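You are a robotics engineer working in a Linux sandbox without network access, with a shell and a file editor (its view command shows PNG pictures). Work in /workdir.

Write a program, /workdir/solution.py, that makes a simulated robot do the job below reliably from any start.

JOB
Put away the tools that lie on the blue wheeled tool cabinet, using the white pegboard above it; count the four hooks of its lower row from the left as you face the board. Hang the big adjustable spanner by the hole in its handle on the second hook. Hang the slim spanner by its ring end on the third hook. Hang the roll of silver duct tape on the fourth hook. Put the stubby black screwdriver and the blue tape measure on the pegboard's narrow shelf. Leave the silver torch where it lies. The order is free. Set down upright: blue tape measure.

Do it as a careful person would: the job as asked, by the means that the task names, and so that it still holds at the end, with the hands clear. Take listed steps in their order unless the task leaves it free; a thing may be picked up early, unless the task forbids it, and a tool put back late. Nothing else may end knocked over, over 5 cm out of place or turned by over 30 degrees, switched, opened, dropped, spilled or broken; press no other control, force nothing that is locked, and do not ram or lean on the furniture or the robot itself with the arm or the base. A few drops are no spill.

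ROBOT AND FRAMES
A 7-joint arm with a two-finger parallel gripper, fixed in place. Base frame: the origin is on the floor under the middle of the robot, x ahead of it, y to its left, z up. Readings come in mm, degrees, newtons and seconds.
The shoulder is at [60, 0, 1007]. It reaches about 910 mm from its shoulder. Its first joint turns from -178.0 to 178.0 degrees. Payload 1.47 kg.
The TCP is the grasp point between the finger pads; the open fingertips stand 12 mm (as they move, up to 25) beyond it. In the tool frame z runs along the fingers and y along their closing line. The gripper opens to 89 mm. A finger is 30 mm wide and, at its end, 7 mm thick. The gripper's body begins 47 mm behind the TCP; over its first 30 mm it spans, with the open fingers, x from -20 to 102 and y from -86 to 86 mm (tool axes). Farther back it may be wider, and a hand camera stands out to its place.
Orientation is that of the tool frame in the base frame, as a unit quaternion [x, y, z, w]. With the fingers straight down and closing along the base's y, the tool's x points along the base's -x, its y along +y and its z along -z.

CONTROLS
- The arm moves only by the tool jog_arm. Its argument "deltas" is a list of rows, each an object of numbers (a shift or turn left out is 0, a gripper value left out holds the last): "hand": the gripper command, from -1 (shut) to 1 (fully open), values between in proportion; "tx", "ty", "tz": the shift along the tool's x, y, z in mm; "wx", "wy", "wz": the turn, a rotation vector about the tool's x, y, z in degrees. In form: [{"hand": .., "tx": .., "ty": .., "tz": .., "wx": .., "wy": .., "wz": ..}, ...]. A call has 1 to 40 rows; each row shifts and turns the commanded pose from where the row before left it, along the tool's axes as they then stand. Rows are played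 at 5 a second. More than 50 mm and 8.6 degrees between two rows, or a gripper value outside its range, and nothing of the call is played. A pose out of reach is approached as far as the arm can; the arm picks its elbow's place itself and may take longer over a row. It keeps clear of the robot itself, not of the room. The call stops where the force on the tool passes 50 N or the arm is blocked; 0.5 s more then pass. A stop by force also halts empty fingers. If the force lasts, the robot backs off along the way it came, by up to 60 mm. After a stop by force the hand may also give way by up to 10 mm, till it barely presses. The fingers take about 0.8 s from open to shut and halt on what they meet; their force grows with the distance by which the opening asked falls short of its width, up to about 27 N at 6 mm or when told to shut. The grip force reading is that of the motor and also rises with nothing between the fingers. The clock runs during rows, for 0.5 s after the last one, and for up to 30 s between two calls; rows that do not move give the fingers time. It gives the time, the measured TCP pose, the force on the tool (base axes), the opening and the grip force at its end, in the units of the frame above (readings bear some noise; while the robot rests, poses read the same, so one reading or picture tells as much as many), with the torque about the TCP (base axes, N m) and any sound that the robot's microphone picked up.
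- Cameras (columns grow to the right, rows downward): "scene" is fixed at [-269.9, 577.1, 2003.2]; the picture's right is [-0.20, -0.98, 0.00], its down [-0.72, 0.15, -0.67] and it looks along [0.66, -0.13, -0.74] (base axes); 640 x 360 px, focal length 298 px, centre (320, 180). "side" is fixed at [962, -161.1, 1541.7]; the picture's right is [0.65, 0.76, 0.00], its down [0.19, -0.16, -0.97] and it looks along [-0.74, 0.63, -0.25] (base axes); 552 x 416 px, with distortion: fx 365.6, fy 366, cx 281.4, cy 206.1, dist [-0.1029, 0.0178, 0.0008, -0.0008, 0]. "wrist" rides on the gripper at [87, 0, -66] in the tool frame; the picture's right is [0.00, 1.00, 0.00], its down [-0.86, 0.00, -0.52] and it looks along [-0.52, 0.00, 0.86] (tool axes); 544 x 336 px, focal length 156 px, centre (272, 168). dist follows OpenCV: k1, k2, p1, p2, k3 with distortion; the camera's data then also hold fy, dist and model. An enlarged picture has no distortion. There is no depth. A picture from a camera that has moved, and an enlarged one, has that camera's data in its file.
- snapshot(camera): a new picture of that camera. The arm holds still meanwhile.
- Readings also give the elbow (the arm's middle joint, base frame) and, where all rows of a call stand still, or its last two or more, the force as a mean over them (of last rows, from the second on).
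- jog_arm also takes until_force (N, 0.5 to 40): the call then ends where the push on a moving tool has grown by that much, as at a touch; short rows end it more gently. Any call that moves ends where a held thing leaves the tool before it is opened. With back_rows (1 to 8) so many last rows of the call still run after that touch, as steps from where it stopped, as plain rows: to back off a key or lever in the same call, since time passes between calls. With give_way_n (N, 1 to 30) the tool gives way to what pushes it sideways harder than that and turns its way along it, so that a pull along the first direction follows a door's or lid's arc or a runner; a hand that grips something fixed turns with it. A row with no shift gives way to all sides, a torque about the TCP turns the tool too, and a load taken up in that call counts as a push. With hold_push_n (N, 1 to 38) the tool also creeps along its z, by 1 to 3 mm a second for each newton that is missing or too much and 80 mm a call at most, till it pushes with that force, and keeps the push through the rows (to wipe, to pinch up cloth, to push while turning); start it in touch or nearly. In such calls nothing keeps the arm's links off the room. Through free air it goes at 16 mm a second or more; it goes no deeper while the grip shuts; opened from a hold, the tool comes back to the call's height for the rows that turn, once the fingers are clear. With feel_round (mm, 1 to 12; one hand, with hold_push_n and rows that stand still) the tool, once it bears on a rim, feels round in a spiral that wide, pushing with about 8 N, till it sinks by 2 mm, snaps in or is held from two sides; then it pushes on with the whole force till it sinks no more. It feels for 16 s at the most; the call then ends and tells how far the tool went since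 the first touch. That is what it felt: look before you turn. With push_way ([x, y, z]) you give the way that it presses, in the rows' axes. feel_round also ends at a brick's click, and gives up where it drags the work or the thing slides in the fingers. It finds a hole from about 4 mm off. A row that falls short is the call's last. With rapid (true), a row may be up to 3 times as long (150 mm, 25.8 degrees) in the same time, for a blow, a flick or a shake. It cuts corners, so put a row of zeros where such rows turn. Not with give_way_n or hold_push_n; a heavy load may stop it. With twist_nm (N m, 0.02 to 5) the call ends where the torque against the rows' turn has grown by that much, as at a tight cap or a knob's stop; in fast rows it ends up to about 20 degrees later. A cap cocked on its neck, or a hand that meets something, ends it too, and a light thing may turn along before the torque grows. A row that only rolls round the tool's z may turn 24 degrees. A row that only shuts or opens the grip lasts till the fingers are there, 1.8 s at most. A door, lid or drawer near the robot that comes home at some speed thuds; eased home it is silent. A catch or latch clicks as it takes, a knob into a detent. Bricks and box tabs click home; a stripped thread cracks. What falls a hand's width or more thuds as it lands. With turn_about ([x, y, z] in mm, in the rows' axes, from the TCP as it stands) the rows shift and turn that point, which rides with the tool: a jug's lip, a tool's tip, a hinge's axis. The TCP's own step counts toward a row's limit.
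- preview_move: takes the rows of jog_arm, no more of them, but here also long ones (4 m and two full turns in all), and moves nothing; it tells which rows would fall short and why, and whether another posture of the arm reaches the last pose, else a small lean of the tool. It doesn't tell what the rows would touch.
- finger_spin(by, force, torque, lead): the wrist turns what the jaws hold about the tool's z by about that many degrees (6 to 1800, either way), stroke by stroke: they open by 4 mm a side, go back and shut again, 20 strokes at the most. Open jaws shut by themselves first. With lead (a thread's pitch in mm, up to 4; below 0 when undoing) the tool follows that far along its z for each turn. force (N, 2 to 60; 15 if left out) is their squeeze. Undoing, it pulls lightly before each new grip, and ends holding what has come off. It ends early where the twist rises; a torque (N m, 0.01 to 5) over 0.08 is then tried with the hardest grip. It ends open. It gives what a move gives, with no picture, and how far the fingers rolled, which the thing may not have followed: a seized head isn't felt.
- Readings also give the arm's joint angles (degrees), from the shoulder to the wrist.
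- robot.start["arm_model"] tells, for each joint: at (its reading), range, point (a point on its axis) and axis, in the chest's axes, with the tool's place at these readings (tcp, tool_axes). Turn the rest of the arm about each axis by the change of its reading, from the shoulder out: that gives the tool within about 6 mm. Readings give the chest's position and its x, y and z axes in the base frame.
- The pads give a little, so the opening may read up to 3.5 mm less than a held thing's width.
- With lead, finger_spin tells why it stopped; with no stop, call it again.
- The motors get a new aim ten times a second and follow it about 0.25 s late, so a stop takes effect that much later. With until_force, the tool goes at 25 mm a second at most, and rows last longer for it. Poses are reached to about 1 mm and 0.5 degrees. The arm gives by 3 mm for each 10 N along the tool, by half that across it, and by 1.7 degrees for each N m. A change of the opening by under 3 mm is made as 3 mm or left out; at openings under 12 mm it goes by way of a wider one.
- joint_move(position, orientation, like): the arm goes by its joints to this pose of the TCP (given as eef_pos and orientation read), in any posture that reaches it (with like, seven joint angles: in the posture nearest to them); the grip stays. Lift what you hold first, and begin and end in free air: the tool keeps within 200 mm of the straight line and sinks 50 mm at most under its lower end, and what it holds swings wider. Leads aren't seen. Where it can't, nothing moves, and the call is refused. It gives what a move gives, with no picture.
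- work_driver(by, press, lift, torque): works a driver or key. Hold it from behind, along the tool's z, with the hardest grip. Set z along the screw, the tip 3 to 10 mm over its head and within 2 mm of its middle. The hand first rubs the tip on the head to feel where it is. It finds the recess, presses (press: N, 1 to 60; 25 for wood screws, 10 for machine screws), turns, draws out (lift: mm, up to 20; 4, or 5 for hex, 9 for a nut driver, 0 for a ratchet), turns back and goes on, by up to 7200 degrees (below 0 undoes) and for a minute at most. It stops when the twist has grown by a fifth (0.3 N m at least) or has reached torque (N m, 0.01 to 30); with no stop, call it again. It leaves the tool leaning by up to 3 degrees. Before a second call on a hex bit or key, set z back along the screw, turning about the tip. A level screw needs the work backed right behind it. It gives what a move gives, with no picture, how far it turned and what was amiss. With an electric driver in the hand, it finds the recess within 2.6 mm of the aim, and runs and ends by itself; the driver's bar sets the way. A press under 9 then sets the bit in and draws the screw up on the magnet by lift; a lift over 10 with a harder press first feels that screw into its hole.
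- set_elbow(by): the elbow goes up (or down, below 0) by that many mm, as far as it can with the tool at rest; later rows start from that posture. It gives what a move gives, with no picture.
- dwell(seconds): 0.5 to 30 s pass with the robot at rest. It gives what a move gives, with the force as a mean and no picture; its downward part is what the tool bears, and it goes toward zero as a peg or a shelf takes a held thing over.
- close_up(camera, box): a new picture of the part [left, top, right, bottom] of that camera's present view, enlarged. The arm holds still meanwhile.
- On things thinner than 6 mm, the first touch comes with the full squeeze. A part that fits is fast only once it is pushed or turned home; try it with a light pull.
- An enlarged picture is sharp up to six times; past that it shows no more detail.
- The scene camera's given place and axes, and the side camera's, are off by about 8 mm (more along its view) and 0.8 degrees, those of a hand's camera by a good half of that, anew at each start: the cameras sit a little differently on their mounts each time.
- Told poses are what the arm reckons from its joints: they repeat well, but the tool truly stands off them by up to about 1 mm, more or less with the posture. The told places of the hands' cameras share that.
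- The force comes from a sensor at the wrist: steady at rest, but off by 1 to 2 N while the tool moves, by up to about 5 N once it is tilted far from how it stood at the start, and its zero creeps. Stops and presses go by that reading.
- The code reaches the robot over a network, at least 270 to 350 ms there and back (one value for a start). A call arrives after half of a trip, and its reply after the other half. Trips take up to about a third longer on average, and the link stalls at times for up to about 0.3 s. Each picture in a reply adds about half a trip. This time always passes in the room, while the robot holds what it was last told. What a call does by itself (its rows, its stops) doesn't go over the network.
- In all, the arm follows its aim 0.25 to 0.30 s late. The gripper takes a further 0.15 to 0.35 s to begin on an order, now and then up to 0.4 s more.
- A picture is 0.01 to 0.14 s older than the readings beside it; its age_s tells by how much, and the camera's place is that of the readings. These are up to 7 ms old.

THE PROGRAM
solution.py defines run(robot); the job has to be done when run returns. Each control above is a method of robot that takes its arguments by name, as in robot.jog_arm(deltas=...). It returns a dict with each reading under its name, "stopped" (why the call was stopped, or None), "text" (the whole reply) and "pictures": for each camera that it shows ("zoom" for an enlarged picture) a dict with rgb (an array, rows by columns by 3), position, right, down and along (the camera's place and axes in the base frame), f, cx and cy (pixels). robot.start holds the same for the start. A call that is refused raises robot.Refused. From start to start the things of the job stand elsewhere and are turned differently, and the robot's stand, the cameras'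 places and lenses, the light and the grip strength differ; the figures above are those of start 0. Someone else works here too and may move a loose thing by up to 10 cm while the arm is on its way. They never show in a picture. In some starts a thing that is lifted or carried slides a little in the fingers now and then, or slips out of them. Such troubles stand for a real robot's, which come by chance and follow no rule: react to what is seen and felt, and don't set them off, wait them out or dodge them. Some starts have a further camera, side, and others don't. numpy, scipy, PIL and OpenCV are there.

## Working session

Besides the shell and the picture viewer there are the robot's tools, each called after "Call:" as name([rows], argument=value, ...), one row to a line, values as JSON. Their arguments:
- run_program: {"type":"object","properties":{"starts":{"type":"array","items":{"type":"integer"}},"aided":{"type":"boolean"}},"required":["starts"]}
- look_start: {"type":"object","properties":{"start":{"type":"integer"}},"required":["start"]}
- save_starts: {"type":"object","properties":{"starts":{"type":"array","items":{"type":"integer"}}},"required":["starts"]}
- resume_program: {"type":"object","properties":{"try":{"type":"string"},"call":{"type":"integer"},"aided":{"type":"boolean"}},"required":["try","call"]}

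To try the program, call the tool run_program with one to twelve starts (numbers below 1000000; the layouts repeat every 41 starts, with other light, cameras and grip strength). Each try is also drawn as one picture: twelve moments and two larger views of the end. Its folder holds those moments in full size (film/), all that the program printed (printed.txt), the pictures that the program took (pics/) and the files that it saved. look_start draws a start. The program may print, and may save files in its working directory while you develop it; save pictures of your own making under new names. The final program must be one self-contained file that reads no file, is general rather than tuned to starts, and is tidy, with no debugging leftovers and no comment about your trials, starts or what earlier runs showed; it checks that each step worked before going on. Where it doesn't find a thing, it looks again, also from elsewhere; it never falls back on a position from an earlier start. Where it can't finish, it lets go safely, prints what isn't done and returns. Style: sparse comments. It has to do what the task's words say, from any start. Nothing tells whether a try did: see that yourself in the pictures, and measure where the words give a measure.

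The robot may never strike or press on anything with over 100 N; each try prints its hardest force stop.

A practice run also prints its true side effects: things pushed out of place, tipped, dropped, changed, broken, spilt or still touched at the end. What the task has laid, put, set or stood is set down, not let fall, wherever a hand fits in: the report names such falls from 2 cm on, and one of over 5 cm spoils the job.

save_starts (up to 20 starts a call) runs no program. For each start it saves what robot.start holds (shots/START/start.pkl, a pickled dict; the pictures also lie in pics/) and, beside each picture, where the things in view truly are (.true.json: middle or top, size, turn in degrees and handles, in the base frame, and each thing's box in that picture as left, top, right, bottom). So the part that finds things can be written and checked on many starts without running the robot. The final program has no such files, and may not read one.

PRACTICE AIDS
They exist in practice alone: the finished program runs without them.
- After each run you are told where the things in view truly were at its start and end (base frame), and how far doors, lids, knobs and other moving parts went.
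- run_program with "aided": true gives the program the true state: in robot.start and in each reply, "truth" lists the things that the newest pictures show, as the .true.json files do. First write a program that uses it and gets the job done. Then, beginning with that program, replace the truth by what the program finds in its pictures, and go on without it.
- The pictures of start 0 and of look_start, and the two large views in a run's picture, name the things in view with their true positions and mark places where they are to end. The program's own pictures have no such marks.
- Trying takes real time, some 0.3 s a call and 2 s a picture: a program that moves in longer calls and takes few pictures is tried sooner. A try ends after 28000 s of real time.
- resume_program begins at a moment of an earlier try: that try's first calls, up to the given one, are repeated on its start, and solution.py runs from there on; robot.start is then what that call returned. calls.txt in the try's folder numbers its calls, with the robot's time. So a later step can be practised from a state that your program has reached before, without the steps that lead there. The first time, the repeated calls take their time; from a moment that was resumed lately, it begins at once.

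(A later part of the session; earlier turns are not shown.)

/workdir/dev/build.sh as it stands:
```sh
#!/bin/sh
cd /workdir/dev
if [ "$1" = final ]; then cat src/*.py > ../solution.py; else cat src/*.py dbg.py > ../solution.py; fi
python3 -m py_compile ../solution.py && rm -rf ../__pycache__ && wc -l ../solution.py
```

```bash
cd /workdir/dev; cat src/40_things.py src/50_find.py
```

```text
# ---------------------------------------------------------------- the things

Grip = namedtuple("Grip", "pose width opening cost final")


def hand_at(point, closing, approach):
    return frame(point, axes(approach, np.cross(closing, approach)))


def low_grip(x, floor, reach, width, lean, side):
    """A grip across a lying thing at x, with the fingertips' lowest corner on the floor given."""
    a = np.radians(lean)
    hand = hand_at((0, 0, 0), side * Y, (-np.sin(a), 0, -np.cos(a)))
    ahead = np.clip(reach / np.tan(2 * a), -15, 15) if lean else 0
    corner = 15 * np.sign(hand[2, 0]) if lean else 0
    return frame((x + ahead, 0, floor)) @ hand @ frame((corner, 0, -finger_tip(width)))


def both_sides(points, heights, count):
    return np.vstack([wall(side, heights, count, BRIGHT) for side in (points, np.array(points)[::-1] * (1, -1))])


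def hook_bend(hook):
    return hook + (0, -HOOK_REACH, 0)


def onto_shelf(pose):
    return [frame((0, -90, 55)) @ pose, frame((0, 0, 32)) @ pose, pose]


class Thing:
    """A tool's shape in its own frame, and where it was last seen.

    give is how it may shift and turn in the fingers, sags how far it may sink in them,
    and leeway how it may settle once it is let go.
    """
    handy, symmetric = 0, False
    give, sags = (7, 0.6, 7, 0.7, 10, 0.7), [0]

    def __init__(self):
        self.pose, self.placed, self.tries = None, False, 0

    @property
    def telltale(self):
        """The part to look at while it is held."""
        return self.balls[:, :3]

    @property
    def middle(self):
        return self.edges[:, :3].mean(0)

    def looks(self):
        """The ways it may lie on the mat: its edges and its pose before any shift or yaw."""
        return [(self.edges, frame((0, 0, MAT + self.height)))]

    def blocks(self):
        found = []
        yaw = heading(self.pose[:, 0] if abs(self.pose[2, 0]) < 0.7 else self.pose[:, 1])
        for low, high, corner in self.boxes:
            points = moved(turn(2, -yaw) @ self.pose, grid(*zip(low, high)))
            part = block(points.min(0), points.max(0))
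            part[:3], part[6], part[7] = spin(2, yaw) @ part[:3], yaw, corner * (self.pose[2, 2] > 0.9)
            found.append(part)
        return found


class Spanner(Thing):
    """Its frame lies in the hole, with x along the handle."""
    telltale = np.array([(-8, 0, 0), (55, 0, 0)])
    leeway = (1.5, 1.5, 4, 4, 3, 2)

    def looks(self):
        return [(edges, frame((0, 0, MAT + self.height))) for edges in (type(self).edges, mirrored(type(self).edges))]

    def grips(self):
        return [Grip(low_grip(self.balance + shift, 0.5 - self.height, 5, self.width, lean, side), self.width, opening,
                     abs(lean - 20) * 1.5 + abs(shift) * 3 + (42 - opening) * 2, side > 0)
                for lean in range(-30, 51, 10) for shift in (0, -12, 10, -24) for side in (1, -1)
                for opening in (self.width + 22, self.width + 10)]

    def goals(self, hooks):
        """From where it shows against the mat: over the hook's tip, round the bend and down the shank."""
        bend = hook_bend(hooks[self.hook])
        found = []
        for tilt in (58, 50, 42):
            stations = [(bend + (0, -180, -125), 95), (bend + TIP_WAY * (TIP_LENGTH + 22), tilt), (bend + TIP_WAY * 7, tilt),
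                        (bend + (0, 0, 1), 34), (bend + (0, 8, 0), self.end[1] + 3), (bend + (0, self.end[0], -1), self.end[1])]
            found.append(([frame(p, spin(0, -a) @ axes(-Y, -Z)) for p, a in stations], (58 - tilt) * 4))
        return found


class BigSpanner(Spanner):
    name, hook = "adjustable spanner", 1
    height, width, balance, play, end = 4.5, 22.0, 101.0, 3.2, (9, 13)
    boxes = [((-12, -13, -4.5), (135, 13, 5), 0), ((128, -29, -4.5), (196, 27, 11), 15)]
    balls = np.array([(x, 0, 0, 12) for x in range(0, 130, 18)]
                     + [(x, y, 3, 12) for x in (145, 165, 184) for y in (-17, 0, 15)], float)
    edges = np.vstack([
        wall(arc(5.5, 360, 0), (3.5, 3.5), 4, BRIGHT), wall(arc(11.2, 90, 270), (2.5, 0), 4, BRIGHT),
        both_sides([(0, -11), (30, -10.4), (60, -10), (90, -10), (108, -10.8), (124, -12.8)], (2.5, 0), 8),
        wall([(139.5, -17.3), (153.5, -22.3), (161.5, -27.3), (171.5, -28.3), (190.5, -13.3)], (9, 2), 3, BRIGHT),
        wall([(190.5, -13.3), (165.5, -3.3), (168.5, 6.7), (195.5, -1.3)], (9, 9), 2, BRIGHT),
        wall([(195.5, 2), (188.5, 16.7), (183.5, 20.7), (160.5, 26.7), (141.5, 23.7), (133.5, 20.7)], (9, 2), 4, BRIGHT)])


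class SlimSpanner(Spanner):
    name, hook = "slim spanner", 2
    height, width, balance, play, end = 4.0, 13.0, 82.0, 4.7, (20, 3)
    boxes = [((-11, -11, -4), (140, 11, 5), 0), ((133, -15, -4), (165, 15, 5), 10)]
    balls = np.array([(x, 0, 0, 11) for x in range(0, 140, 17)] + [(150, 0, 0, 15)], float)
    edges = np.vstack([
        wall(arc(7, 360, 0), (4, 4), 4, BRIGHT), wall(arc(10.5, 50, 310), (4, 2), 5, BRIGHT),
        both_sides([(12, -7.2), (20, -6.5), (45, -6.3), (90, -6.9), (118, -7.7), (134, -9.5)], (1, 0), 8),
        wall([(140, -11), (149, -14.5), (157, -13), (163, -6)], (2, 0), 2, BRIGHT),
        wall([(162, -3.5), (149, -6), (145, 0), (147, 6), (159, 10)], (2, 2), 2, BRIGHT),
        wall([(158, 13), (150, 15.5), (142, 14.5), (136, 10.5)], (2, 0), 2, BRIGHT)])


class DuctTape(Thing):
    name, hook, height, symmetric = "duct tape", 3, 24.0, True
    give, leeway = (7, 0.6, 7, 8, 10, 3), (3, 3, 4, 4, 4, 0)
    boxes = [((-58, -58, -24), (58, 58, 24), 58)]
    balls = np.array([(*(spin(2, a) @ (47, 0, z)), 14) for a in range(0, 360, 24) for z in (-12, 12)])
    edges = np.vstack([wall(arc(57.5, 0, 360), (24, -24), 10, BRIGHT), wall(arc(57.5, 0, 360), (24, 24), 8, BRIGHT),
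                       wall(arc(38.5, 360, 0), (24, 24), 10, BRIGHT)])

    def grips(self):
        found = []
        for around, lean, side in grid(range(0, 360, 15), range(-40, 41, 10), (1, -1)):
            approach = spin(0, lean) @ -Z
            hand = hand_at(np.array([46.5, 0, 12]) - approach * (8 + abs(lean) / 6), side * X, approach)
            found.append(Grip(turn(2, around) @ hand, 22, 48, abs(lean) * 4, abs(lean) <= 20))
        return found

    def goals(self, hooks):
        x, _, z = hooks[self.hook]
        found = []
        for roll in range(0, 360, 15):
            R = spin(0, 90) @ spin(2, roll)
            found.append(([frame((x, y, z + up), R) for y, up in ((-150, 5), (-72, 5), (-56, -16), (-56, -34))], 0))
        return found


class ShelfThing(Thing):
    leeway = (7, 7, 2, 1, 3, 10)

    def goals(self, hooks):
        """Places on the shelf, clear of where the spanners hang."""
        found = []
        for yaw in self.shelf_yaws:
            balls = carried(turn(2, yaw), self.balls)
            low, high = (balls[:, :2] - balls[:, 3:]).min(0), (balls[:, :2] + balls[:, 3:]).max(0)
            for x, y in grid((0, -35, 35, -205, 205), (0, -8, 8)):
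                play = (SHELF_DEPTH - high[1] + low[1]) / 2 - abs(y)
                aside = min(abs(x - hooks[n][0]) for n in (1, 2)) - (high[0] - low[0]) / 2
                if play > 2 and aside > 35:
                    cost = max(14 - play, 0) * self.fussy + abs(y) + max(55 - aside, 0) * 2 + (abs(x) > 100) * self.outer
                    for roll, pitch in self.cants:
                        R = spin(2, yaw) @ spin(1, pitch) @ spin(0, roll)
                        T = frame((*((x, SHELF_Y + y) - (low + high) / 2), SHELF_Z + self.height), R)
                        found.append((onto_shelf(T), cost + 2 * abs(roll) + 3 * abs(pitch)))
        return found


class Screwdriver(ShelfThing):
    name, height, fussy, outer, handy = "screwdriver", 16.5, 5, 30, 180
    shelf_yaws = [side * a + b for a in (20, 32, 42, 48, 53) for side in (1, -1) for b in (0, 180)]
    cants = grid((0, -13, 13), (0, -8, 8))
    boxes = [((-22, -18, -16.5), (36, 18, 17), 5), ((30, -4, -4), (73, 4, 4), 0)]
    balls = np.array([(-7, 0, 0, 16.5), (6, 0, 0, 16.5), (22, 0, 0, 14), (45, 0, 0, 4), (58, 0, 0, 4), (69, 0, 0, 3)], float)
    edges = np.vstack([lathe([(-18, 16), (-10, 17.5), (8, 17.5), (21, 13.5), (29, 14.5)], 4, ANY),
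                       lathe([(35, 2.8), (55, 2.8)], 3, BRIGHT), lathe([(58, 2.8), (66, 2.3)], 1, ANY),
                       wall([(-20, 10), (-22, 0), (-20, -10)], (8, -8), 2, ANY), wall([(32, -10), (32, 10)], (9, 0), 1, ANY)])

    def grips(self):
        square = [Grip(low_grip(2, 6.5 - self.height, 10, 35, lean, side), 35, opening, abs(lean) * 0.3 + (62 - opening) * 3, True)
                  for lean in range(-70, 71, 10) for side in (1, -1) for opening in (62, 48)]
        return square + [Grip(turn(0, roll) @ low_grip(2, -6.5, 6.5, 35, lean, side), 35, 47, 150 + abs(lean), False)
                         for roll, lean, side in grid((-18, 18), range(-30, 31, 15), (1, -1))]

    def goals(self, hooks):
        """Where the hand has no room to lean aside, the blade may lie on the shelf's lip."""
        return super().goals(hooks) + [(onto_shelf(frame((x, -35, SHELF_Z + self.height + 1), spin(2, yaw) @ spin(1, pitch))), 250 + pitch)
                                       for x, yaw, pitch in grid((0, -35, 35, -205, 205), (-70, -90, -110), (0, 6))]


class TapeMeasure(ShelfThing):
    name, height, fussy, outer = "tape measure", 33.5, 10, 0
    shelf_yaws, cants = range(0, 360, 10), [(0, 0)]
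    give, sags = (3.5, 0.6, 3.5, 0.7, 6, 0.7), [0, 10, 20, 30]
    boxes = [((-36, -16, -33.5), (36, 16, 33.5), 3)]
    balls = np.array([(x, y, z, 9) for x, z in ((-27, -24), (0, -24), (27, -24), (-26, 2), (26, 2), (-15, 20), (15, 20))
                      for y in (-7, 7)], float)
    flank = placed(turn(0, 90), np.vstack([
        wall([(36, -32), (35, -12), *arc(34.8, 0, 180, (-0.8, -0.3)), (-34.5, -32), (36, -32)], (-15, 15), 14, ANY, 1),
        wall(arc(27.5, 0, 360, (-1.5, 0)), (16, 19), 9, BLUE, -1)]))
    button = placed(frame((-1.5, 0, 0)) @ turn(1, 40.5), wall(arc(1, 0, 360) * (10, 8), (35, 37.5), 4, BLUE, -1))
    edges = np.vstack([flank, mirrored(flank), button, crest(-0.8, -0.3, 34.8, 1, -1), crest(-0.8, -0.3, 34.8, -1, 1),
                       crest(35, -31, 1.5, 1, 1), crest(-33.5, -31, 1.5, -1, -1)])

    def looks(self):
        return super().looks() + [(self.edges, frame((0, 0, MAT + 18), spin(0, a))) for a in (90, -90)]

    def grips(self):
        found = []
        for lean, side in grid(range(-90, 91, 10), (1, -1)):
            approach = spin(1, lean) @ -Z
            found += [Grip(hand_at(up * Z - 8 * approach, side * Y, approach), 30, opening,
                           abs(lean) * 0.3 + (60 - opening) * 3 + 2 * up, True) for opening in (60, 46) for up in (0, 11)]
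            approach = spin(0, lean) @ -Z
            found += [Grip(hand_at(-5 * Z - back * approach, side * X, approach), 71, OPEN,
                           110 + 60 * (abs(lean) < 40) + 3 * back, True) for back in (3, 13)]
        return found


class Torch(Thing):
    name, height = "torch", 22.0
    boxes = [((-84, -17, -22), (35, 17, 17), 0), ((30, -23, -22), (84, 23, 23), 0)]
    edges = np.vstack([lathe([(-80, 15), (22, 15), (46, 22), (80, 22)], 8, BRIGHT),
                       wall([(-83, 10), (-83, -10)], (9, 0), 1, BRIGHT), wall([(83, -14), (83, 14)], (15, 0), 1, BRIGHT)])


# ---------------------------------------------------------------- finding things

SCALE = 2.0


def mat_map(views, cabinet, height):
    """How bright all the views agree that it is at a height over the cabinet."""
    half, layers = CABINET + 16, []
    for view in views:
        tones, seen = view.flat(cabinet @ frame((0, 0, height)), half, SCALE, view.tones(1))
        if seen.sum() > 500:
            value = tones[..., 0] - np.percentile(tones[..., 0][seen], 30)
            layers.append(np.where(seen, np.clip((value - 0.3) / 0.45, 0, 1), np.nan))
    return np.nan_to_num(np.fmin.reduce(layers + [np.full(seen.shape, np.nan)]), nan=0.3).astype(np.float32)


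def peaks(score, count):
    tops = np.argwhere(score == ndimage.maximum_filter(score, 13))
    return tops[np.argsort(-score[tuple(tops.T)])[:count]]


def bright_seeds(edges, rest, views, cabinet):
    """Likely poses of a thing with bright parts, by sliding its outline over the mat."""
    edges = placed(rest, edges[edges[:, 16] == BRIGHT])
    bright = np.max([mat_map(views, cabinet, edges[:, 2].mean() + d) for d in (-8, -4, 0, 4)], 0)
    bright = cv2.GaussianBlur(bright, (0, 0), 0.7)
    middle = edges[:, :3].mean(0) * (1, 1, 0)
    spots = np.vstack([edges[:, :3] - middle + (edges[:, 12:13] + d) * edges[:, 9:12] for d in (-2.5, 3.5)])
    size, yaws, scores = int(np.linalg.norm(spots[:, :2], axis=1).max() / SCALE) + 2, np.arange(0, 360, 4), []
    for yaw in yaws:
        cells = np.round(spots @ spin(2, yaw)[:2].T / SCALE).astype(int) + size
        kernel = np.zeros((2 * size + 1,) * 2, np.float32)
        np.add.at(kernel, (cells[:, 1], cells[:, 0]), np.repeat([1, -1], len(edges)))
        scores.append(cv2.filter2D(bright, -1, kernel, borderType=cv2.BORDER_REPLICATE))
    scores = np.array(scores) * np.pad(np.ones(np.subtract(bright.shape, 26)), 13)
    found = []
    for row, column in peaks(scores.max(0), 5):
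        for flip in (0, 180):
            spot = np.array([column, row]) * SCALE - CABINET - 16
            found.append(cabinet @ frame((*spot, 0), spin(2, yaws[scores[:, row, column].argmax()] + flip)) @ frame(-middle) @ rest)
    return found


def blue_seeds(edges, rest, views, cabinet):
    """Likely poses of a thing with blue parts, from the blue that is not the cabinet's rim."""
    found = []
    for view in views:
        blue = np.minimum(view.tones(1)[..., 1], 0.3) * view.free
        rays = view.rays(np.argwhere(blue > 0.13)[:, ::-1]) @ view.pose[:3, :3].T
        low, high = (moved(inv(cabinet), view.eye + rays * (z - view.eye[2]) / np.minimum(rays[:, 2:], -1e-3))[:, :2]
                     for z in (MAT + RIM_HEIGHT / 2, MAT + 38))
        keep = (np.abs((np.abs(low) - CABINET).max(1) + 5) > 16) & (np.abs(high) < CABINET + 10).all(1)
        found.append((high[keep], np.full(keep.sum(), 1 / view.f ** 2)))
    spots, weights = (np.concatenate(part) for part in zip(*found))
    counts = np.histogram2d(*spots.T, [np.arange(-h - 12, h + 13, 4) for h in CABINET], weights=weights)[0]
    seeds = []
    for cell in peaks(ndimage.gaussian_filter(counts, 4), 3):
        tries = grid(range(-28, 29, 4), range(-28, 29, 4), range(0, 360, 12))
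        poses = cabinet @ frame(np.c_[tries[:, :2] + cell * 4 - CABINET - 10, tries[:, :1] * 0], spin(2, tries[:, 2])) @ rest
        near = [v for v in views if agreement(edges, poses[len(poses) // 2][None], [v], 3, True)[1] > 0.2][:3]
        if near:
            seeds += list(poses[np.argsort(-agreement(edges[::2][:len(edges) // 8 * 4], poses, near, 3.5, True)[0])[:3]])
    return seeds


def on_mat(edges, pose, views, spread=4.0):
    """The best fit near a pose, sliding and turning on the mat."""
    pivot = frame(at(pose, edges[:, :3].mean(0)))
    views = [v for v in views if agreement(edges, pose[None], [v], 3, True)[1] > 0.1]
    if not views:
        return Sighting(pose, 0, 0)
    return settle(edges, pose, views, (spread, spread, 0, 0, 0, spread), True, pivot, crowd=int(40 * spread))


def search(thing, views, cabinet):
    """The best sighting of a thing anywhere on the mat, and the edges it shows."""
    def is_inside(pose):
        return (np.abs(at(inv(cabinet) @ pose, thing.middle)[:2]) < CABINET - 12).all()

    best = Sighting(None, 0, 0), thing.edges
    for edges, rest in thing.looks():
        seeds = list(filter(is_inside, (blue_seeds if BLUE in edges[:, 16] else bright_seeds)(edges, rest, views, cabinet)))
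        rough = agreement(edges, np.array(seeds), views, 3, True)[0] if seeds else np.zeros(0)
        for n in np.argsort(-rough)[:3]:
            seen = on_mat(edges, seeds[n], views) if rough[n] > 0.6 * rough.max() else best[0]
            if seen.score > best[0].score and is_inside(seen.pose):
                best = seen, edges
        if best[0].score > 0.6 and not isinstance(thing, Spanner):
            break
    return best


def without(views, things):
    """The views with some things blanked out."""
    views = [copy.copy(view) for view in views]
    for view in views:
        view.free, view.blurred = view.free.copy(), {}
        for thing in things:
            _, pixels, seen = outline(thing.edges, thing.pose[None], view, 3)
            if (seen > 0).mean() > 0.3:
                cv2.fillConvexPoly(view.free, cv2.convexHull(np.clip(pixels[seen > 0], -3000, 3000).astype(np.int32)), 0)
    return views


def hook_edges(prongs, reach):
    """A hook's frame lies on the board, level with its bend."""
    parts = []
    for x in prongs:
        bend = np.array([x, -reach, 0])
        parts += [rod((x, -10, (10 - reach) * 0.07), bend, 2.3, 5), rod(bend + 2 * TIP_WAY, bend + TIP_LENGTH * TIP_WAY, 2.3, 3)]
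    return np.vstack(parts)


HOOK_ROW = np.vstack([hook_edges(HOOK_XS[1:3], HOOK_REACH), hook_edges(HOOK_XS[3] + np.array([-11.5, 11.5]), HOOK_REACH + 11)])
RIM = np.vstack([wall(grid((-1, 1), (-1, 1))[order] * (CABINET - inset), (MAT + RIM_HEIGHT, MAT), 40, BLUE)
                 for order, inset in (([0, 2, 3, 1, 0], 0), ([0, 1, 3, 2, 0], RIM_WIDTH))])


def find_hook_row(views, hole):
    """The middle of the lower row, from its three free hooks and the lattice they sit in; also a score."""
    x, z = hole + (PEG_PITCH / 2, HOOK_RISE)
    cells = grid(range(-3, 4), [0], range(-4, 5)) + np.round(np.array([-x, 0, SHELF_Z + 190 - z]) / PEG_PITCH)
    tries = cells * PEG_PITCH + (x, 0, z)
    score = agreement(HOOK_ROW, frame(tries), views, 2, True)[0]
    return tries[score.argmax()], score.max()
```

```bash
cd /workdir/dev; cat src/60_plan.py src/65_scout.py; cat dbg.py
```

```text
# ---------------------------------------------------------------- planning

LET_GO = 13
SHELF_TOP = block((-268, -94, SHELF_Z - 9), (268, 0, SHELF_Z))
Plan = namedtuple("Plan", "cost grip postures goal")
Move = namedtuple("Move", "cost thing plan turning")


def board_blocks(hooks):
    z = hooks[1][2]
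    blocks = [block((-2000, 18, 0), (2000, 500, 3000)), block((-455, 0, 1118), (455, 100, 1800)),
              block((-268, -94, SHELF_Z - 9), (268, 0, SHELF_Z - 7)), block((-268, -96, SHELF_Z - 9), (268, -91, SHELF_Z + 15)),
              block((-455, -125, z + 90), (455, 0, 1800)), block((165, -75, z - 65), (228, 0, 1800)),
              block((-428, -98, z - 110), (-308, 0, z + 25))]
    for (x, _, z), half, reach in zip(hooks[1:], (3, 3, 14), (84, 84, 96)):
        blocks += [block((x - half, -reach + 8, z - 8), (x + half, 0, z + 3)),
                   block((x - half, -reach, z), (x + half, 12 - reach, z + 20))]
    return blocks


def cabinet_blocks(cabinet):
    """The mat comes first."""
    x, y = CABINET
    blocks = [block((-x, -y, 0), (x, y, MAT)), block((-x, -y - 60, 0), (x + 70, y, MAT - 25))]
    for s in (-1, 1):
        blocks += [block((s * (x - 4) - 4, -y, 0), (s * (x - 4) + 4, y, MAT + RIM_HEIGHT)),
                   block((-x, s * (y - 4) - 4, 0), (x, s * (y - 4) + 4, MAT + RIM_HEIGHT))]
    for part in blocks:
        part[:3], part[6] = at(cabinet, part[:3]), heading(cabinet[:, 0])
    return blocks


def under_shelf(hand):
    return np.clip(hand[1, 3] + 110, 0, 70)


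def stand_off(hand):
    """A pose before a grip, with the fingers above anything on the mat."""
    back = hand @ frame((0, 0, -65 - 0.6 * under_shelf(hand)))
    lowest = moved(back, [(-15, 0, 25), (15, 0, 25)])[:, 2].min()
    return frame((0, 0, max(MAT + 85 - lowest, 10))) @ back


def lifting(hand):
    """The way up with a thing: off the mat first, then back and over the others."""
    return [frame((0, 0, 25)) @ hand, frame((*(-65 * hand[:2, 2] - (0, under_shelf(hand))), 82)) @ hand]


def tightness(gap):
    return np.where(gap > 1.5, 400 / (np.maximum(gap, 0) + 1) + np.clip(14 - gap, 0, None) * 3, np.inf)


def sweep(poses, balls, blocks):
    """The least gap along each of several paths."""
    poses = np.asarray(poses)
    spots = carried(poses, balls)
    spots = np.concatenate([spots, (spots[..., 1:, :, :] + spots[..., :-1, :, :]) / 2], -3)
    return gaps(spots, blocks).min((-1, -2))


class Planner:
    """Chooses a grip that suits both the place where a thing lies and the one it goes to."""

    def __init__(self, robot):
        self.arm = Arm(robot)
        self.cabinet = frame((0, CABINET_Y, 0))
        self.hooks = np.outer(HOOK_XS, X) + (SHELF_Z + 190) * Z
        self.things = [BigSpanner(), SlimSpanner(), DuctTape(), Torch(), TapeMeasure(), Screwdriver()]

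    def loose(self, but=None):
        return [b for t in self.things if t is not but and t.pose is not None for b in t.blocks()]

    def blocks(self, but=None):
        return cabinet_blocks(self.cabinet) + board_blocks(self.hooks) + self.loose(but)

    def in_reach(self, poses):
        wrist = at(self.arm.room @ np.asarray(poses), (0, 0, -WRIST[2]))
        return (np.linalg.norm(wrist - SHOULDER, axis=-1) < 715).all(-1)

    def picks(self, thing, pose):
        """The grips that fit where the thing lies, with their costs."""
        blocks, found = self.blocks(thing), []
        for grip in thing.grips():
            hand = pose @ grip.pose
            if abs(hand[2, 1]) > 0.4 or hand[2, 2] > -0.3:
                continue
            path, balls = [stand_off(hand), hand, *lifting(hand)], hand_balls(grip.opening)
            low = carried(hand, balls)
            if (low[:, 2] - 1.25 * low[:, 3]).min() > MAT - 2 and self.in_reach(path):
                brush = sweep(path[2:] @ inv(grip.pose), thing.balls, blocks) < 0
                found.append((grip.cost + tightness(sweep(path, balls, blocks[1:])) + 150 * brush, grip))
        return sorted((f for f in found if np.isfinite(f[0])), key=lambda f: f[0])

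    def mat_goals(self, thing):
        """Free places on the mat, at best with the thing in line with the robot."""
        me, found = at(inv(self.arm.room), SHOULDER)[:2], []
        middle = (thing.balls[:, :3].min(0) + thing.balls[:, :3].max(0)) / 2 * (1, 1, 0)
        for x, y, off in grid(range(-240, 241, 60), range(-150, 91, 40), range(-160, 181, 20)):
            spot = at(self.cabinet, (x, y, MAT + thing.height))
            T = frame(spot, spin(2, heading(me - spot[:2]) + thing.handy + off)) @ frame(-middle)
            if (np.abs(moved(inv(self.cabinet) @ T, thing.balls[:, :3])[:, :2]) < CABINET - 50).all():
                found.append(([frame((0, 0, up)) @ T for up in (85, 30, 0)], 2 * abs(off) + 0.3 * abs(x) + 0.6 * abs(y + 30)))
        return found

    def best_goal(self, thing, hold, width, joints, goals, bound=np.inf):
        """The best of the goals for a thing held so: its cost, its path and the postures to begin it in."""
        blocks, best = self.blocks(thing), (bound, None, None)
        paths = np.array([path for path, _ in goals])
        costs = np.array([cost for _, cost in goals], float)
        near = np.flatnonzero(self.in_reach(paths @ hold))
        hands = paths[near] @ hold
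        leaving = hands[:, -1:] @ frame(np.outer((0, -30, -60), Z))
        gap = np.min([sweep(hands, hand_balls(width), blocks[1:]), sweep(leaving, hand_balls(min(width + LET_GO, OPEN)), blocks[1:]),
                      sweep(paths[near], thing.balls, self.loose(thing)) - 8], 0)
        gap[sweep(leaving, hand_balls(width), [SHELF_TOP]) < 0] = 0
        for cost, n in sorted(zip(costs[near] + tightness(gap), near)):
            if cost >= best[0]:
                break
            first, strain = self.arm.postures(list(paths[n] @ hold), blocks, best[0] - cost)
            cost += np.min(strain + 0.6 * np.clip(np.linalg.norm(first - joints, axis=1) - 130, 0, None), initial=np.inf)
            if cost < best[0]:
                best = (cost, list(paths[n]), (first, strain))
        return best

    def plan(self, thing, goals, final=True):
        blocks, best = self.blocks(thing), Plan(np.inf, None, None, None)
        for cost, grip in self.picks(thing, thing.pose):
            if cost >= best.cost:
                break
            if final and not grip.final:
                continue
            hand = thing.pose @ grip.pose
            first, strain = self.arm.postures([stand_off(hand), hand, lifting(hand)[1]], blocks, best.cost - cost)
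            if len(first):
                cost += strain.min()
                rest, path, _ = self.best_goal(thing, grip.pose, grip.width, self.arm.nearest(first, strain), goals, best.cost - cost)
                if path:
                    best = Plan(cost + rest, grip, (first, strain), path)
        return best

    def next_move(self, thing):
        """Straight to its place, or first to a handier spot on the mat if that is much easier."""
        goals, pose = thing.goals(self.hooks), thing.pose
        direct = self.plan(thing, goals)
        if direct.cost > 340:
            first = self.plan(thing, self.mat_goals(thing), False)
            if first.cost + 80 < direct.cost:
                thing.pose = first.goal[-1]
                cost, thing.pose = max(first.cost, self.plan(thing, goals).cost) + 80, pose
                if cost < direct.cost:
                    return Move(cost, thing, first, True)
        return Move(direct.cost, thing, direct, False)


# ---------------------------------------------------------------- looking round

class Scout(Planner):
    """Finds the furniture and the things with the hand's camera."""

    def __init__(self, robot):
        super().__init__(robot)
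        self.eyes = Eyes(self.arm)

    @property
    def on_the_mat(self):
        return [thing for thing in self.things if not thing.placed]

    def keep_clear(self, of_board=0):
        self.arm.blocks = self.blocks()
        self.arm.fences = [block((-350, -445, 0), (350, 0, MAT + 68)), block((-900, -of_board, 0), (900, 50, 2000))]

    def find_bearings(self):
        arm, robot = self.arm, self.arm.robot
        for attempt in range(3):
            picture = robot.snapshot(camera="scene")["pictures"]["scene"]
            cabinet, score = find_cabinet(View(picture), np.eye(4), 1300, 5.0, range(0, 180, 4))
            if score > 0.5:
                break
            arm.jog([arm.shifted(80 * Z)], until_force=10)
        else:
            raise Trouble("the cabinet was not found")
        if cabinet[:3, 1] @ cabinet[:3, 3] < 0:
            cabinet = cabinet @ turn(2, 180)
        arm.room = cabinet @ inv(self.cabinet)
        self.keep_clear(180)
        arm.reach([aimed((x, y, 1400), at(self.cabinet, MAT * Z), roll=roll)
                   for roll in (0, 180) for y in (-470, -400) for x in (0, 100, -100)])
        cabinet, score = find_cabinet(self.eyes.look(), self.cabinet, 440, 2.5, (-3, 0, 3))
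        if score > 0.5:
            arm.room = arm.room @ cabinet @ inv(self.cabinet)
        for aside in (0, 35, -35):
            if self.find_board(at(inv(arm.room), SHOULDER)[0] * 0.4 + aside):
                return
        raise Trouble("the pegboard's hooks were not found")

    def find_board(self, x):
        """Five views of the holes fix the board and the camera's mount."""
        arm, views = self.arm, []
        self.keep_clear(130)
        for across, rise, roll in ((0, 0, 0), (-90, 0, -55), (110, 0, 0), (0, 40, 55), (-110, -30, 0)):
            arm.reach([aimed((x + across, y, z + rise), (x - across * 0.4, 0, 1420 - rise), roll=roll * k, raise_by=25)
                       for k in (1, 0.7, 0.3) for y, z in ((-270, 1440), (-300, 1410), (-340, 1380))])
            views.append(self.eyes.look())
        room, mount, hole, misfit = fit_board(views, arm.room)
        if misfit > 0.9:
            return False
        for view in views:
            view.pose = inv(room) @ view.told @ mount
        middle, score = find_hook_row(views, hole)
        if score < 0.2:
            return False
        arm.room, self.eyes.mount = room @ frame(middle * X), mount
        self.hooks[:, 2] = middle[2]
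        return True

    def mat_views(self, side, nearer):
        """Enlarged views of the whole mat from over one half of it."""
        eyes = [(side * x, y + nearer, z) for x, y, z in ((150, -360, 1370), (120, -400, 1350), (80, -320, 1370), (150, -300, 1370))]
        self.keep_clear()
        self.arm.reach([aimed(eye, (side * 160, -200, MAT), up=Y, roll=roll) for roll in (0, -side * 40, side * 40) for eye in eyes])
        parts = (((-30, 337), (-440, -200)), ((-30, 337), (-240, 15)), ((-337, 30), (-440, 15)))
        return [self.eyes.look(grid(side * np.array(xs), ys, (MAT, MAT + 40))) for xs, ys in parts]

    def survey(self):
        """Find what lies on the mat, looking again from elsewhere while something is missing."""
        first = 1 if self.arm.pose[0, 3] > 0 else -1
        for nearer in (0, 90):
            views = self.mat_views(first, nearer) + self.mat_views(-first, nearer)
            rim = settle(RIM, self.cabinet, views, (5, 4, 0, 0, 0, 0.5), True, self.cabinet, (5, 1.5), 150)
            if rim.score > 0.5:
                self.cabinet = rim.pose
            found = []
            for thing in self.on_the_mat:
                seen = on_mat(thing.edges, thing.pose, views) if thing.pose is not None else None
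                thing.pose = seen.pose if seen and seen.score > 0.6 else None
                found += [thing] * (thing.pose is not None)
            for thing in [t for t in self.on_the_mat if t.pose is None]:
                seen, edges = search(thing, without(views, found), self.cabinet)
                if seen.score > 0.48:
                    thing.pose, thing.edges = seen.pose, edges
                    found.append(thing)
            if len(found) == len(self.on_the_mat):
                return

    def others(self, thing):
        return [t for t in self.on_the_mat if t is not thing and t.pose is not None]

    def sight(self, thing, view, spread=3.0):
        return on_mat(thing.edges, thing.pose, without([view], self.others(thing)), spread)

    def close_look(self, thing):
        return self.eyes.look(padded(moved(thing.pose, thing.balls[:, :3]), 24))

    def confirm(self, thing):
        """Make sure that a thing still lies where it was seen."""
        seen = self.sight(thing, self.close_look(thing))
        if seen.score < 0.42:
            raise Moved("it is not where it was seen")
        thing.pose = frame(seen.pose[:3, 3], (thing.pose if thing.symmetric else seen.pose)[:3, :3])

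    def confirm_neighbours(self, thing):
        view = self.eyes.look()
        for other in self.others(thing):
            if np.linalg.norm(at(other.pose, other.middle) - at(thing.pose, thing.middle)) < 280:
                seen = self.sight(other, view)
                if seen.sight > 0.5 and seen.score < 0.3:
                    raise Moved(f"the {other.name} is not where it was seen")

    def is_in_place(self, thing):
        """Whether it shows where it was let go."""
        seen = settle(thing.edges, thing.pose, [self.close_look(thing)], thing.leeway, False, thing.pose, trust=0.005)
        if seen.score > 0.4:
            thing.pose = seen.pose
        return seen.score > 0.4

    def inspect(self, thing):
        """Look from the front, and if need be from both sides, whether it is in its place."""
        spot = at(thing.pose, thing.middle)
        for aside in (0, 90, -90):
            self.keep_clear()
            self.arm.reach([aimed((spot[0] * k + aside, y, spot[2] + rise), spot, raise_by=22)
                            for k in (1, 0.8, 0.6) for y, rise in ((-260, 70), (-310, 40), (-330, 130))])
            if self.is_in_place(thing):
                return True
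        return False



import sys,pickle,time,traceback
LOG={'views':[],'fits':[],'notes':[]};_spy=[None];_job=[None]
def _where(n=2):
    names=[];f=sys._getframe(n);thing=''
    while f and f.f_code.co_name not in('work','run','_run'):
        if not f.f_code.co_name.startswith(('<','_')): names.append(f.f_code.co_name)
        if not thing and isinstance(f.f_locals.get('other',f.f_locals.get('thing')),Thing): thing=f.f_locals.get('other',f.f_locals.get('thing')).name
        f=f.f_back
    return thing,'<'.join(names)
def _note(*a):
    print('#',*a,file=_spy[0]._log,flush=True)
class Spy:
    def __init__(s,robot,log): s._r=robot;s.start=robot.start;s.Refused=robot.Refused;s._log=log;s._last=robot.start;s._n=0;s._truth=None
    def __getattr__(s,name):
        f=getattr(s._r,name)
        def call(**k):
            s._n+=1
            short={a:(np.round(b,1).tolist() if a in('position','like') else b) for a,b in k.items() if a not in('deltas','orientation')}
            if 'deltas' in k: short['rows']=len(k['deltas']);short['sum']={a:round(sum(r.get(a,0) for r in k['deltas']),1) for a in k['deltas'][0]}
            try: r=f(**k)
            except s.Refused as e:
                s._n-=1;print(name,short,'REFUSED',e,'from',s._last['joint angles'],file=s._log,flush=True);raise
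            s._truth=r.get('truth')
            w='<'.join(x for x in _where()[1].split('<') if x not in('jog','call','take'))
            if 'eef_pos' in r:
                s._last=r;extra=[l for l in r['text'].split('\n') if not l.startswith(('time','eef','orient','contact','wrist_t','width','finger_f','joint a','elbow','chest','mean','joints allow','truth'))]
                room=_job[0].arm.room if _job[0] else np.eye(4)
                print(s._n,'<'.join(w.split('<')[:2]),name,short,'->',r['time'],at(inv(room),r['eef_pos']).round(1).tolist(),np.round(r['joint angles']).astype(int).tolist(),'F',(room[:3,:3].T@r.get('mean force',r['contact_force'])).round(1).tolist(),'w',r['width'],r['stopped'],extra,file=s._log,flush=True)
            else: print(s._n,name,short,file=s._log,flush=True)
            return r
        return call
_look=Eyes.look
def _spied_look(self,*a,**k):
    v=_look(self,*a,**k);v.id=len(LOG['views']);j=_job[0]
    LOG['views'].append(dict(png=cv2.imencode('.png',v.rgb.astype(np.uint8))[1],free=cv2.imencode('.png',v.free.astype(np.uint8))[1],f=v.f,centre=v.centre,told=v.told,pose=v.pose,id=v.id,where=_where(),truth=_spy[0]._truth,room=self.arm.room,tool=self.arm.pose,width=self.arm.width,call=_spy[0]._n,hold=j.hold,hooks=j.hooks.copy(),cabinet=j.cabinet,things={t.name:(t.pose,t.placed) for t in j.things}))
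    return v
Eyes.look=_spied_look
_settle=settle
def settle(edges,start,views,spread,signed,*a,**k):
    r=_settle(edges,start,views,spread,signed,*a,**k);w=_where()
    LOG['fits'].append(dict(edges=edges,start=start,views=[getattr(v,'id',-1) for v in views],spread=spread,signed=signed,pose=r.pose,score=r.score,sight=r.sight,where=w))
    if 'search' not in w[1]: _note('fit',len(LOG['fits'])-1,w[0],'<'.join(w[1].split('<')[:3]),'view',getattr(views[0],'id',-1),f'score {r.score:.2f} sight {r.sight:.2f}',untwist(inv(start)@r.pose).round(1).tolist())
    return r
_search=search
def search(thing,views,cabinet):
    r=_search(thing,views,cabinet)
    if r[0].pose is not None: _note('search',thing.name,f'{r[0].score:.2f}',r[0].pose[:3,3].round(1).tolist(),round(heading(r[0].pose[:,0])),r[0].pose[2,:3].round(1).tolist())
    return r
_init=Job.__init__
def _spied_init(self,robot): _init(self,robot);_job[0]=self
Job.__init__=_spied_init
_choose=Job.choose
def _spied_choose(self):
    t0=time.time();m=_choose(self)
    if m: _note('move',m.thing.name,round(m.cost),'turning' if m.turning else '','grip z',m.plan.grip.pose[:3,2].round(2).tolist(),'w',m.plan.grip.width,m.plan.grip.opening,'goal',m.plan.goal[-1][:3,3].round().tolist(),f'{time.time()-t0:.0f}s')
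    return m
Job.choose=_spied_choose
_print=print
def print(*a,**k):
    _print(*a,**k)
    if 'file' not in k and _spy[0]: _print('!!',*a,file=_spy[0]._log,flush=True)
_run=run
def run(robot):
    _spy[0]=Spy(robot,open('spy.txt','w'));t0=time.time()
    try: _run(_spy[0])
    finally:
        pickle.dump(LOG,open('log.pkl','wb'));_note('real',round(time.time()-t0),'cpu',round(time.process_time()))
```

```bash
cd /workdir/dev; ./build.sh; cat t_plan.py; cat t_survey.py; cat lib.py
```

```text
1739 ../solution.py
exec(open('/workdir/dev/lib.py').read())
for s in map(int,sys.argv[1:]):
    th=truth_of(s);J=Job(Fake(s));J.arm.room=true_room(th);J.hooks[:,2]=1422
    for t in J.things: t.pose=true_pose(t,th,J.arm.room)
    line=f'{s:2d} me {at(inv(J.arm.room),SHOULDER)[:2].round()} unknown {[t.name[:4] for t in J.things if t.pose is None]}';t0=time.time()
    while True:
        m=J.choose()
        if m is None: break
        _,t,p,turning=m
        t.tries+=1;t.pose=p.goal[-1];t.placed=not turning
        line+=f''' | {"TURN " if turning else ""}{t.name[:4]} {p.cost:.0f}{"@%.0f,%.0f"%(t.pose[0,3],heading(t.pose[:,0])) if isinstance(t,ShelfThing) and not turning else ""}'''
    print(line,'LEFT',[t.name[:4] for t in J.tools if not t.placed and t.pose is not None],f'{time.time()-t0:.0f}s',flush=True)
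exec(open('/workdir/dev/lib.py').read())
# replays every logged survey from scratch and compares with the truth
for run in sorted(sum([glob.glob(f'/workdir/runs/{r}*') for r in sys.argv[1].split(',')],[])):
  L=load_log(os.path.basename(run));V=[v for v in L['V'] if v.where[1].startswith('mat_views')]
  for k in range(0,len(V)-5,6):
    views=V[k:k+6];th={}
    for v in views: th.update(v.th)
    cab=settle(RIM,views[0].cabinet,views,(5,4,0,0,0,.5),True,views[0].cabinet,(5,1.5),150).pose
    found=[];line=f'{os.path.basename(run)[4:]:8s}{views[0].id:3d}';t0=time.time()
    for t in [BigSpanner(),SlimSpanner(),DuctTape(),Torch(),TapeMeasure(),Screwdriver()]:
        if views[0].things[t.name][1]: continue
        T=true_pose(t,th,views[0].room);r,e=search(t,without(views,found),cab)
        if r.score>0.48: t.pose,t.edges=r.pose,e;found.append(t)
        d=np.linalg.norm((at(T,t.middle)-at(r.pose,t.middle))[:2]) if T is not None and r.pose is not None else np.nan
        line+=f' | {t.name[:4]} {d:3.0f} {r.score:.2f}{"!!!" if d>7 or r.score<0.55 else ""}'
    print(line,f'{time.time()-t0:.0f}s',flush=True)
import glob,pickle,json,os,sys,time
exec(''.join(open(f).read() for f in sorted(glob.glob('/workdir/dev/src/*.py'))))
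np.set_printoptions(precision=2,suppress=True,linewidth=170)
def truth_of(s):
    th={}
    for f in glob.glob(f'/workdir/shots/{s%41}/pics/*.true.json'):
        for t in json.load(open(f))['things']:
            if 'size' in t: th[t['name']]=t
    return th
def true_room(th):
    sh=th['pegboard shelf'];R=spin(2,sh['yaw']);o=np.array(sh['top'])*[1,1,0]
    if R[:,1]@o<0:R=spin(2,sh['yaw']+180)
    return frame(o+R[:,1]*48.7,R)
def load_view(d):
    v=View.__new__(View);v.__dict__.update(d);v.rgb=v.rgb.astype(np.float32);v.free=v.free.astype(np.float32);v.blurred={};v.free[max(int(v.centre[1]+BODY_SLOPE*v.f),0):]=0;return v
def montage(ims,cols,name='/workdir/view/m.png',sc=1):
    h=max(i.shape[0] for i in ims);w=max(i.shape[1] for i in ims);rows=(len(ims)+cols-1)//cols
    M=np.zeros((rows*h,cols*w,3),np.uint8)
    for k,i in enumerate(ims): M[k//cols*h:k//cols*h+i.shape[0],k%cols*w:k%cols*w+i.shape[1]]=np.clip(i,0,255)
    if sc!=1: M=cv2.resize(M,None,fx=sc,fy=sc,interpolation=cv2.INTER_AREA)
    cv2.imwrite(name,M[...,::-1])
def datasets():
    for f in sorted(glob.glob('/workdir/runs/*/data.pkl')):
        s=int(f.split('start')[1].split('/')[0]);d=pickle.load(open(f,'rb'))
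        for k in ('cal','hooks','survey','close'): d[k]=[load_view(v) for v in d.get(k,[])]
        yield s,d
TRUE={'adjustable spanner':('adjustable spanner',(-91.5,1.3)),'slim spanner':('spanner',(-77,-1)),'duct tape':('duct tape',(0,0)),'screwdriver':('stubby screwdriver',(-26,0)),'tape measure':('tape measure',(0,0)),'torch':('torch',(0,0))}
def true_pose(thing,th,room):
    nm,off=TRUE[thing.name]
    t=[v for k,v in th.items() if k==nm or (nm=='torch' and nm in k)]
    if not t: return None
    t=t[0]
    return inv(room)@frame((*t['centre'][:2],MAT+thing.height),spin(2,t['yaw']))@frame((*off,0))
def truth_of(s):
    th={}
    for f in glob.glob(f'/workdir/shots/{s%41}/pics/*.true.json'):
        for t in json.load(open(f))['things']:
            if 'size' in t and not (t['name']=='spanner' and t['centre'][2]<950): th[t['name']]=t
    return th
class Fake:
    def __init__(s,n): s.start=pickle.load(open(f'/workdir/shots/{n}/start.pkl','rb'))

def overlay(view,edges,T,sc=2,crop=True,size=0.01,color=(255,0,0),im=None):
    if im is None: im=cv2.resize(view.rgb*(0.6+0.4*view.free[...,None]),None,fx=sc,fy=sc,interpolation=cv2.INTER_CUBIC).clip(0,255).astype(np.uint8)
    i,o,seen=outline(edges,T[None],view,size);p=(i[0]+0.5)*sc-0.5
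    for q,s in zip(p,seen[0]):
        if s>0.3 and np.abs(q).max()<1e4: cv2.circle(im,(int(q[0]*8),int(q[1]*8)),9,color,-1,cv2.LINE_AA,3)
    if crop:
        lo=np.clip(p.min(0)-25,0,None).astype(int);hi=(p.max(0)+25).astype(int);im=im[lo[1]:max(hi[1],lo[1]+5),lo[0]:max(hi[0],lo[0]+5)]
    return im
def fitbox(im,w,h):
    if im.size==0: return np.zeros((h,w,3),np.uint8)
    k=min(w/im.shape[1],h/im.shape[0]);return cv2.resize(im,None,fx=k*0.999,fy=k*0.999,interpolation=cv2.INTER_AREA if k<1 else cv2.INTER_CUBIC)

def load_log(run):
    L=pickle.load(open(glob.glob(f'/workdir/runs/{run}*/log.pkl')[0],'rb'))
    for d in L['views']:
        v=View.__new__(View);v.__dict__.update(d);v.rgb=cv2.imdecode(d['png'],1).astype(np.float32);v.free=cv2.imdecode(d['free'],0).astype(np.float32);v.blurred={}
        v.th={t['name']:t for t in (d['truth'] or []) if 'size' in t and not (t['name']=='spanner' and t['centre'][2]<950)}
        d['v']=v
    L['V']=[d['v'] for d in L['views']]
    return L
def true_centre(v,name):
    t=v.th.get(TRUE[name][0]);return None if t is None else at(inv(v.room),t['centre'])
```

```bash
cd /workdir/dev; (OMP_NUM_THREADS=1 OPENBLAS_NUM_THREADS=1 python3 t_plan.py $(seq 0 19) > /tmp/p1.txt 2>&1 &) ; OMP_NUM_THREADS=1 OPENBLAS_NUM_THREADS=1 timeout 570 python3 t_plan.py $(seq 20 39) > /tmp/p2.txt 2>&1; cat /tmp/p1.txt /tmp/p2.txt
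```

```text
 0 me [ 192. -783.] unknown ['torc'] | scre 322@-12,-53 | tape 331@205,-90 | duct 164 | adju 226 | TURN slim 193 | slim 188 LEFT [] 27s
 1 me [ 192. -834.] unknown ['torc'] | scre 432@23,-53 | tape 387@205,10 | duct 242 | adju 157 | TURN slim 215 | slim 139 LEFT [] 17s
 2 me [  92. -733.] unknown ['torc'] | scre 223@-20,-32 | tape 211@-205,-170 | duct 159 | adju 164 | slim 238 LEFT [] 11s
 3 me [ -92. -733.] unknown ['torc'] | scre 247@-225,-32 | tape 218@0,180 | TURN duct 241 | duct 189 | adju 155 | slim 129 LEFT [] 31s
 4 me [ 107. -733.] unknown ['torc'] | scre 284@-20,-32 | tape 257@-205,10 | duct 137 | adju 73 | slim 88 LEFT [] 11s
 5 me [ -92. -733.] unknown ['torc'] | scre 261@-225,-32 | tape 275@0,170 | duct 189 | adju 94 | TURN slim 145 | slim 130 LEFT [] 23s
 6 me [  50. -816.] unknown ['torc'] | scre 381@12,127 | tape 330@-205,120 | duct 158 | adju 118 | TURN slim 168 | slim 165 LEFT [] 26s
 7 me [ 150. -716.] unknown [] | scre 274@-20,-32 | tape 264@-205,120 | duct 101 | adju 178 | slim 116 LEFT [] 11s
 8 me [ 142. -783.] unknown ['torc'] | scre 318@-16,-42 | tape 254@-205,-50 | TURN duct 331 | duct 124 | TURN adju 160 | adju 144 | slim 138 LEFT [] 27s
 9 me [ 150. -716.] unknown [] | scre 277@-20,-32 | tape 183@-205,-50 | duct 231 | adju 137 | slim 118 LEFT [] 7s
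10 me [  50. -716.] unknown [] | scre 336@14,132 | duct 144 | tape 207@-205,10 | adju 136 | slim 135 LEFT [] 11s
11 me [   7. -733.] unknown ['torc'] | scre 245@-12,53 | TURN tape 319 | tape 202@-205,10 | duct 108 | adju 36 | slim 147 LEFT [] 18s
12 me [  50. -816.] unknown ['torc'] | scre 421@12,127 | tape 246@-205,-70 | duct 161 | adju 120 | slim 173 LEFT [] 15s
13 me [ 293. -733.] unknown ['torc'] | scre 394@-20,-32 | tape 366@205,100 | duct 186 | adju 292 | slim 163 LEFT [] 18s
14 me [ 150. -816.] unknown ['torc'] | TURN scre 167 | scre 357@12,127 | tape 301@205,170 | duct 179 | adju 134 | slim 156 LEFT [] 14s
15 me [ 150. -766.] unknown ['torc'] | scre 303@-16,-42 | tape 237@-205,130 | duct 162 | adju 87 | slim 135 LEFT [] 8s
20 me [  42. -783.] unknown ['torc'] | scre 275@12,127 | tape 233@-205,110 | TURN duct 295 | duct 112 | adju 196 | slim 158 LEFT [] 22s
21 me [ 208. -733.] unknown ['torc'] | scre 303@-20,-32 | tape 250@-205,-50 | duct 121 | adju 220 | slim 81 LEFT [] 9s
22 me [  -7. -733.] unknown ['torc'] | scre 234@23,53 | tape 161@-205,-90 | duct 99 | adju 75 | slim 154 LEFT [] 12s
23 me [ 142. -783.] unknown ['torc'] | scre 302@-16,-42 | tape 312@205,-170 | duct 194 | adju 152 | slim 140 LEFT [] 11s
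24 me [ 142. -783.] unknown ['torc'] | scre 285@12,127 | tape 299@-205,-70 | adju 161 | slim 132 | TURN duct 346 | duct 137 LEFT [] 42s
25 me [  50. -816.] unknown ['torc'] | TURN scre 244 | scre 417@12,127 | tape 247@-205,-80 | duct 288 | adju 108 | slim 268 LEFT [] 9s
26 me [ 150. -816.] unknown ['torc'] | scre 332@12,127 | TURN tape 182 | tape 292@205,-90 | duct 290 | adju 155 | TURN slim 215 | slim 157 LEFT [] 24s
27 me [ 150. -716.] unknown [] | scre 215@-20,-32 | TURN tape 281 | tape 214@-205,10 | duct 86 | adju 155 | slim 254 LEFT [] 19s
28 me [ 243. -783.] unknown ['torc'] | scre 329@-12,-53 | tape 294@205,-170 | duct 217 | adju 270 | slim 166 LEFT [] 9s
29 me [ 150. -816.] unknown ['torc'] | scre 356@35,-90 | tape 367@205,0 | duct 119 | adju 147 | slim 156 LEFT [] 13s
30 me [  42. -783.] unknown ['torc'] | scre 443@12,127 | tape 180@-205,-90 | duct 113 | adju 206 | slim 178 LEFT [] 16s
31 me [ 208. -733.] unknown ['torc'] | scre 270@12,127 | tape 254@-205,-50 | duct 242 | adju 103 | slim 89 LEFT [] 7s
32 me [ 208. -733.] unknown ['torc'] | scre 266@-20,-32 | tape 202@-205,130 | duct 117 | adju 112 | slim 189 LEFT [] 10s
33 me [  92. -733.] unknown ['torc'] | scre 294@-20,-32 | tape 211@-205,120 | duct 119 | adju 148 | slim 279 LEFT [] 18s
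34 me [   7. -733.] unknown ['torc'] | scre 251@-23,127 | tape 270@-205,180 | duct 183 | adju 92 | slim 144 LEFT [] 8s
35 me [ 100. -716.] unknown ['torc'] | scre 207@12,127 | tape 261@-205,10 | duct 187 | adju 127 | slim 123 LEFT [] 8s
36 me [ 142. -783.] unknown ['torc'] | scre 342@-16,-42 | tape 278@-205,120 | duct 219 | adju 181 | slim 133 LEFT [] 9s
37 me [ 107. -733.] unknown ['torc'] | scre 230@-20,-32 | tape 183@-205,-50 | duct 103 | adju 57 | slim 115 LEFT [] 9s
38 me [  92. -733.] unknown ['torc'] | scre 263@-20,-32 | tape 231@-205,-80 | duct 271 | adju 168 | slim 213 LEFT [] 9s
39 me [  92. -733.] unknown ['torc'] | scre 307@-20,-32 | tape 151@-205,130 | duct 102 | adju 152 | slim 173 LEFT [] 14s
```

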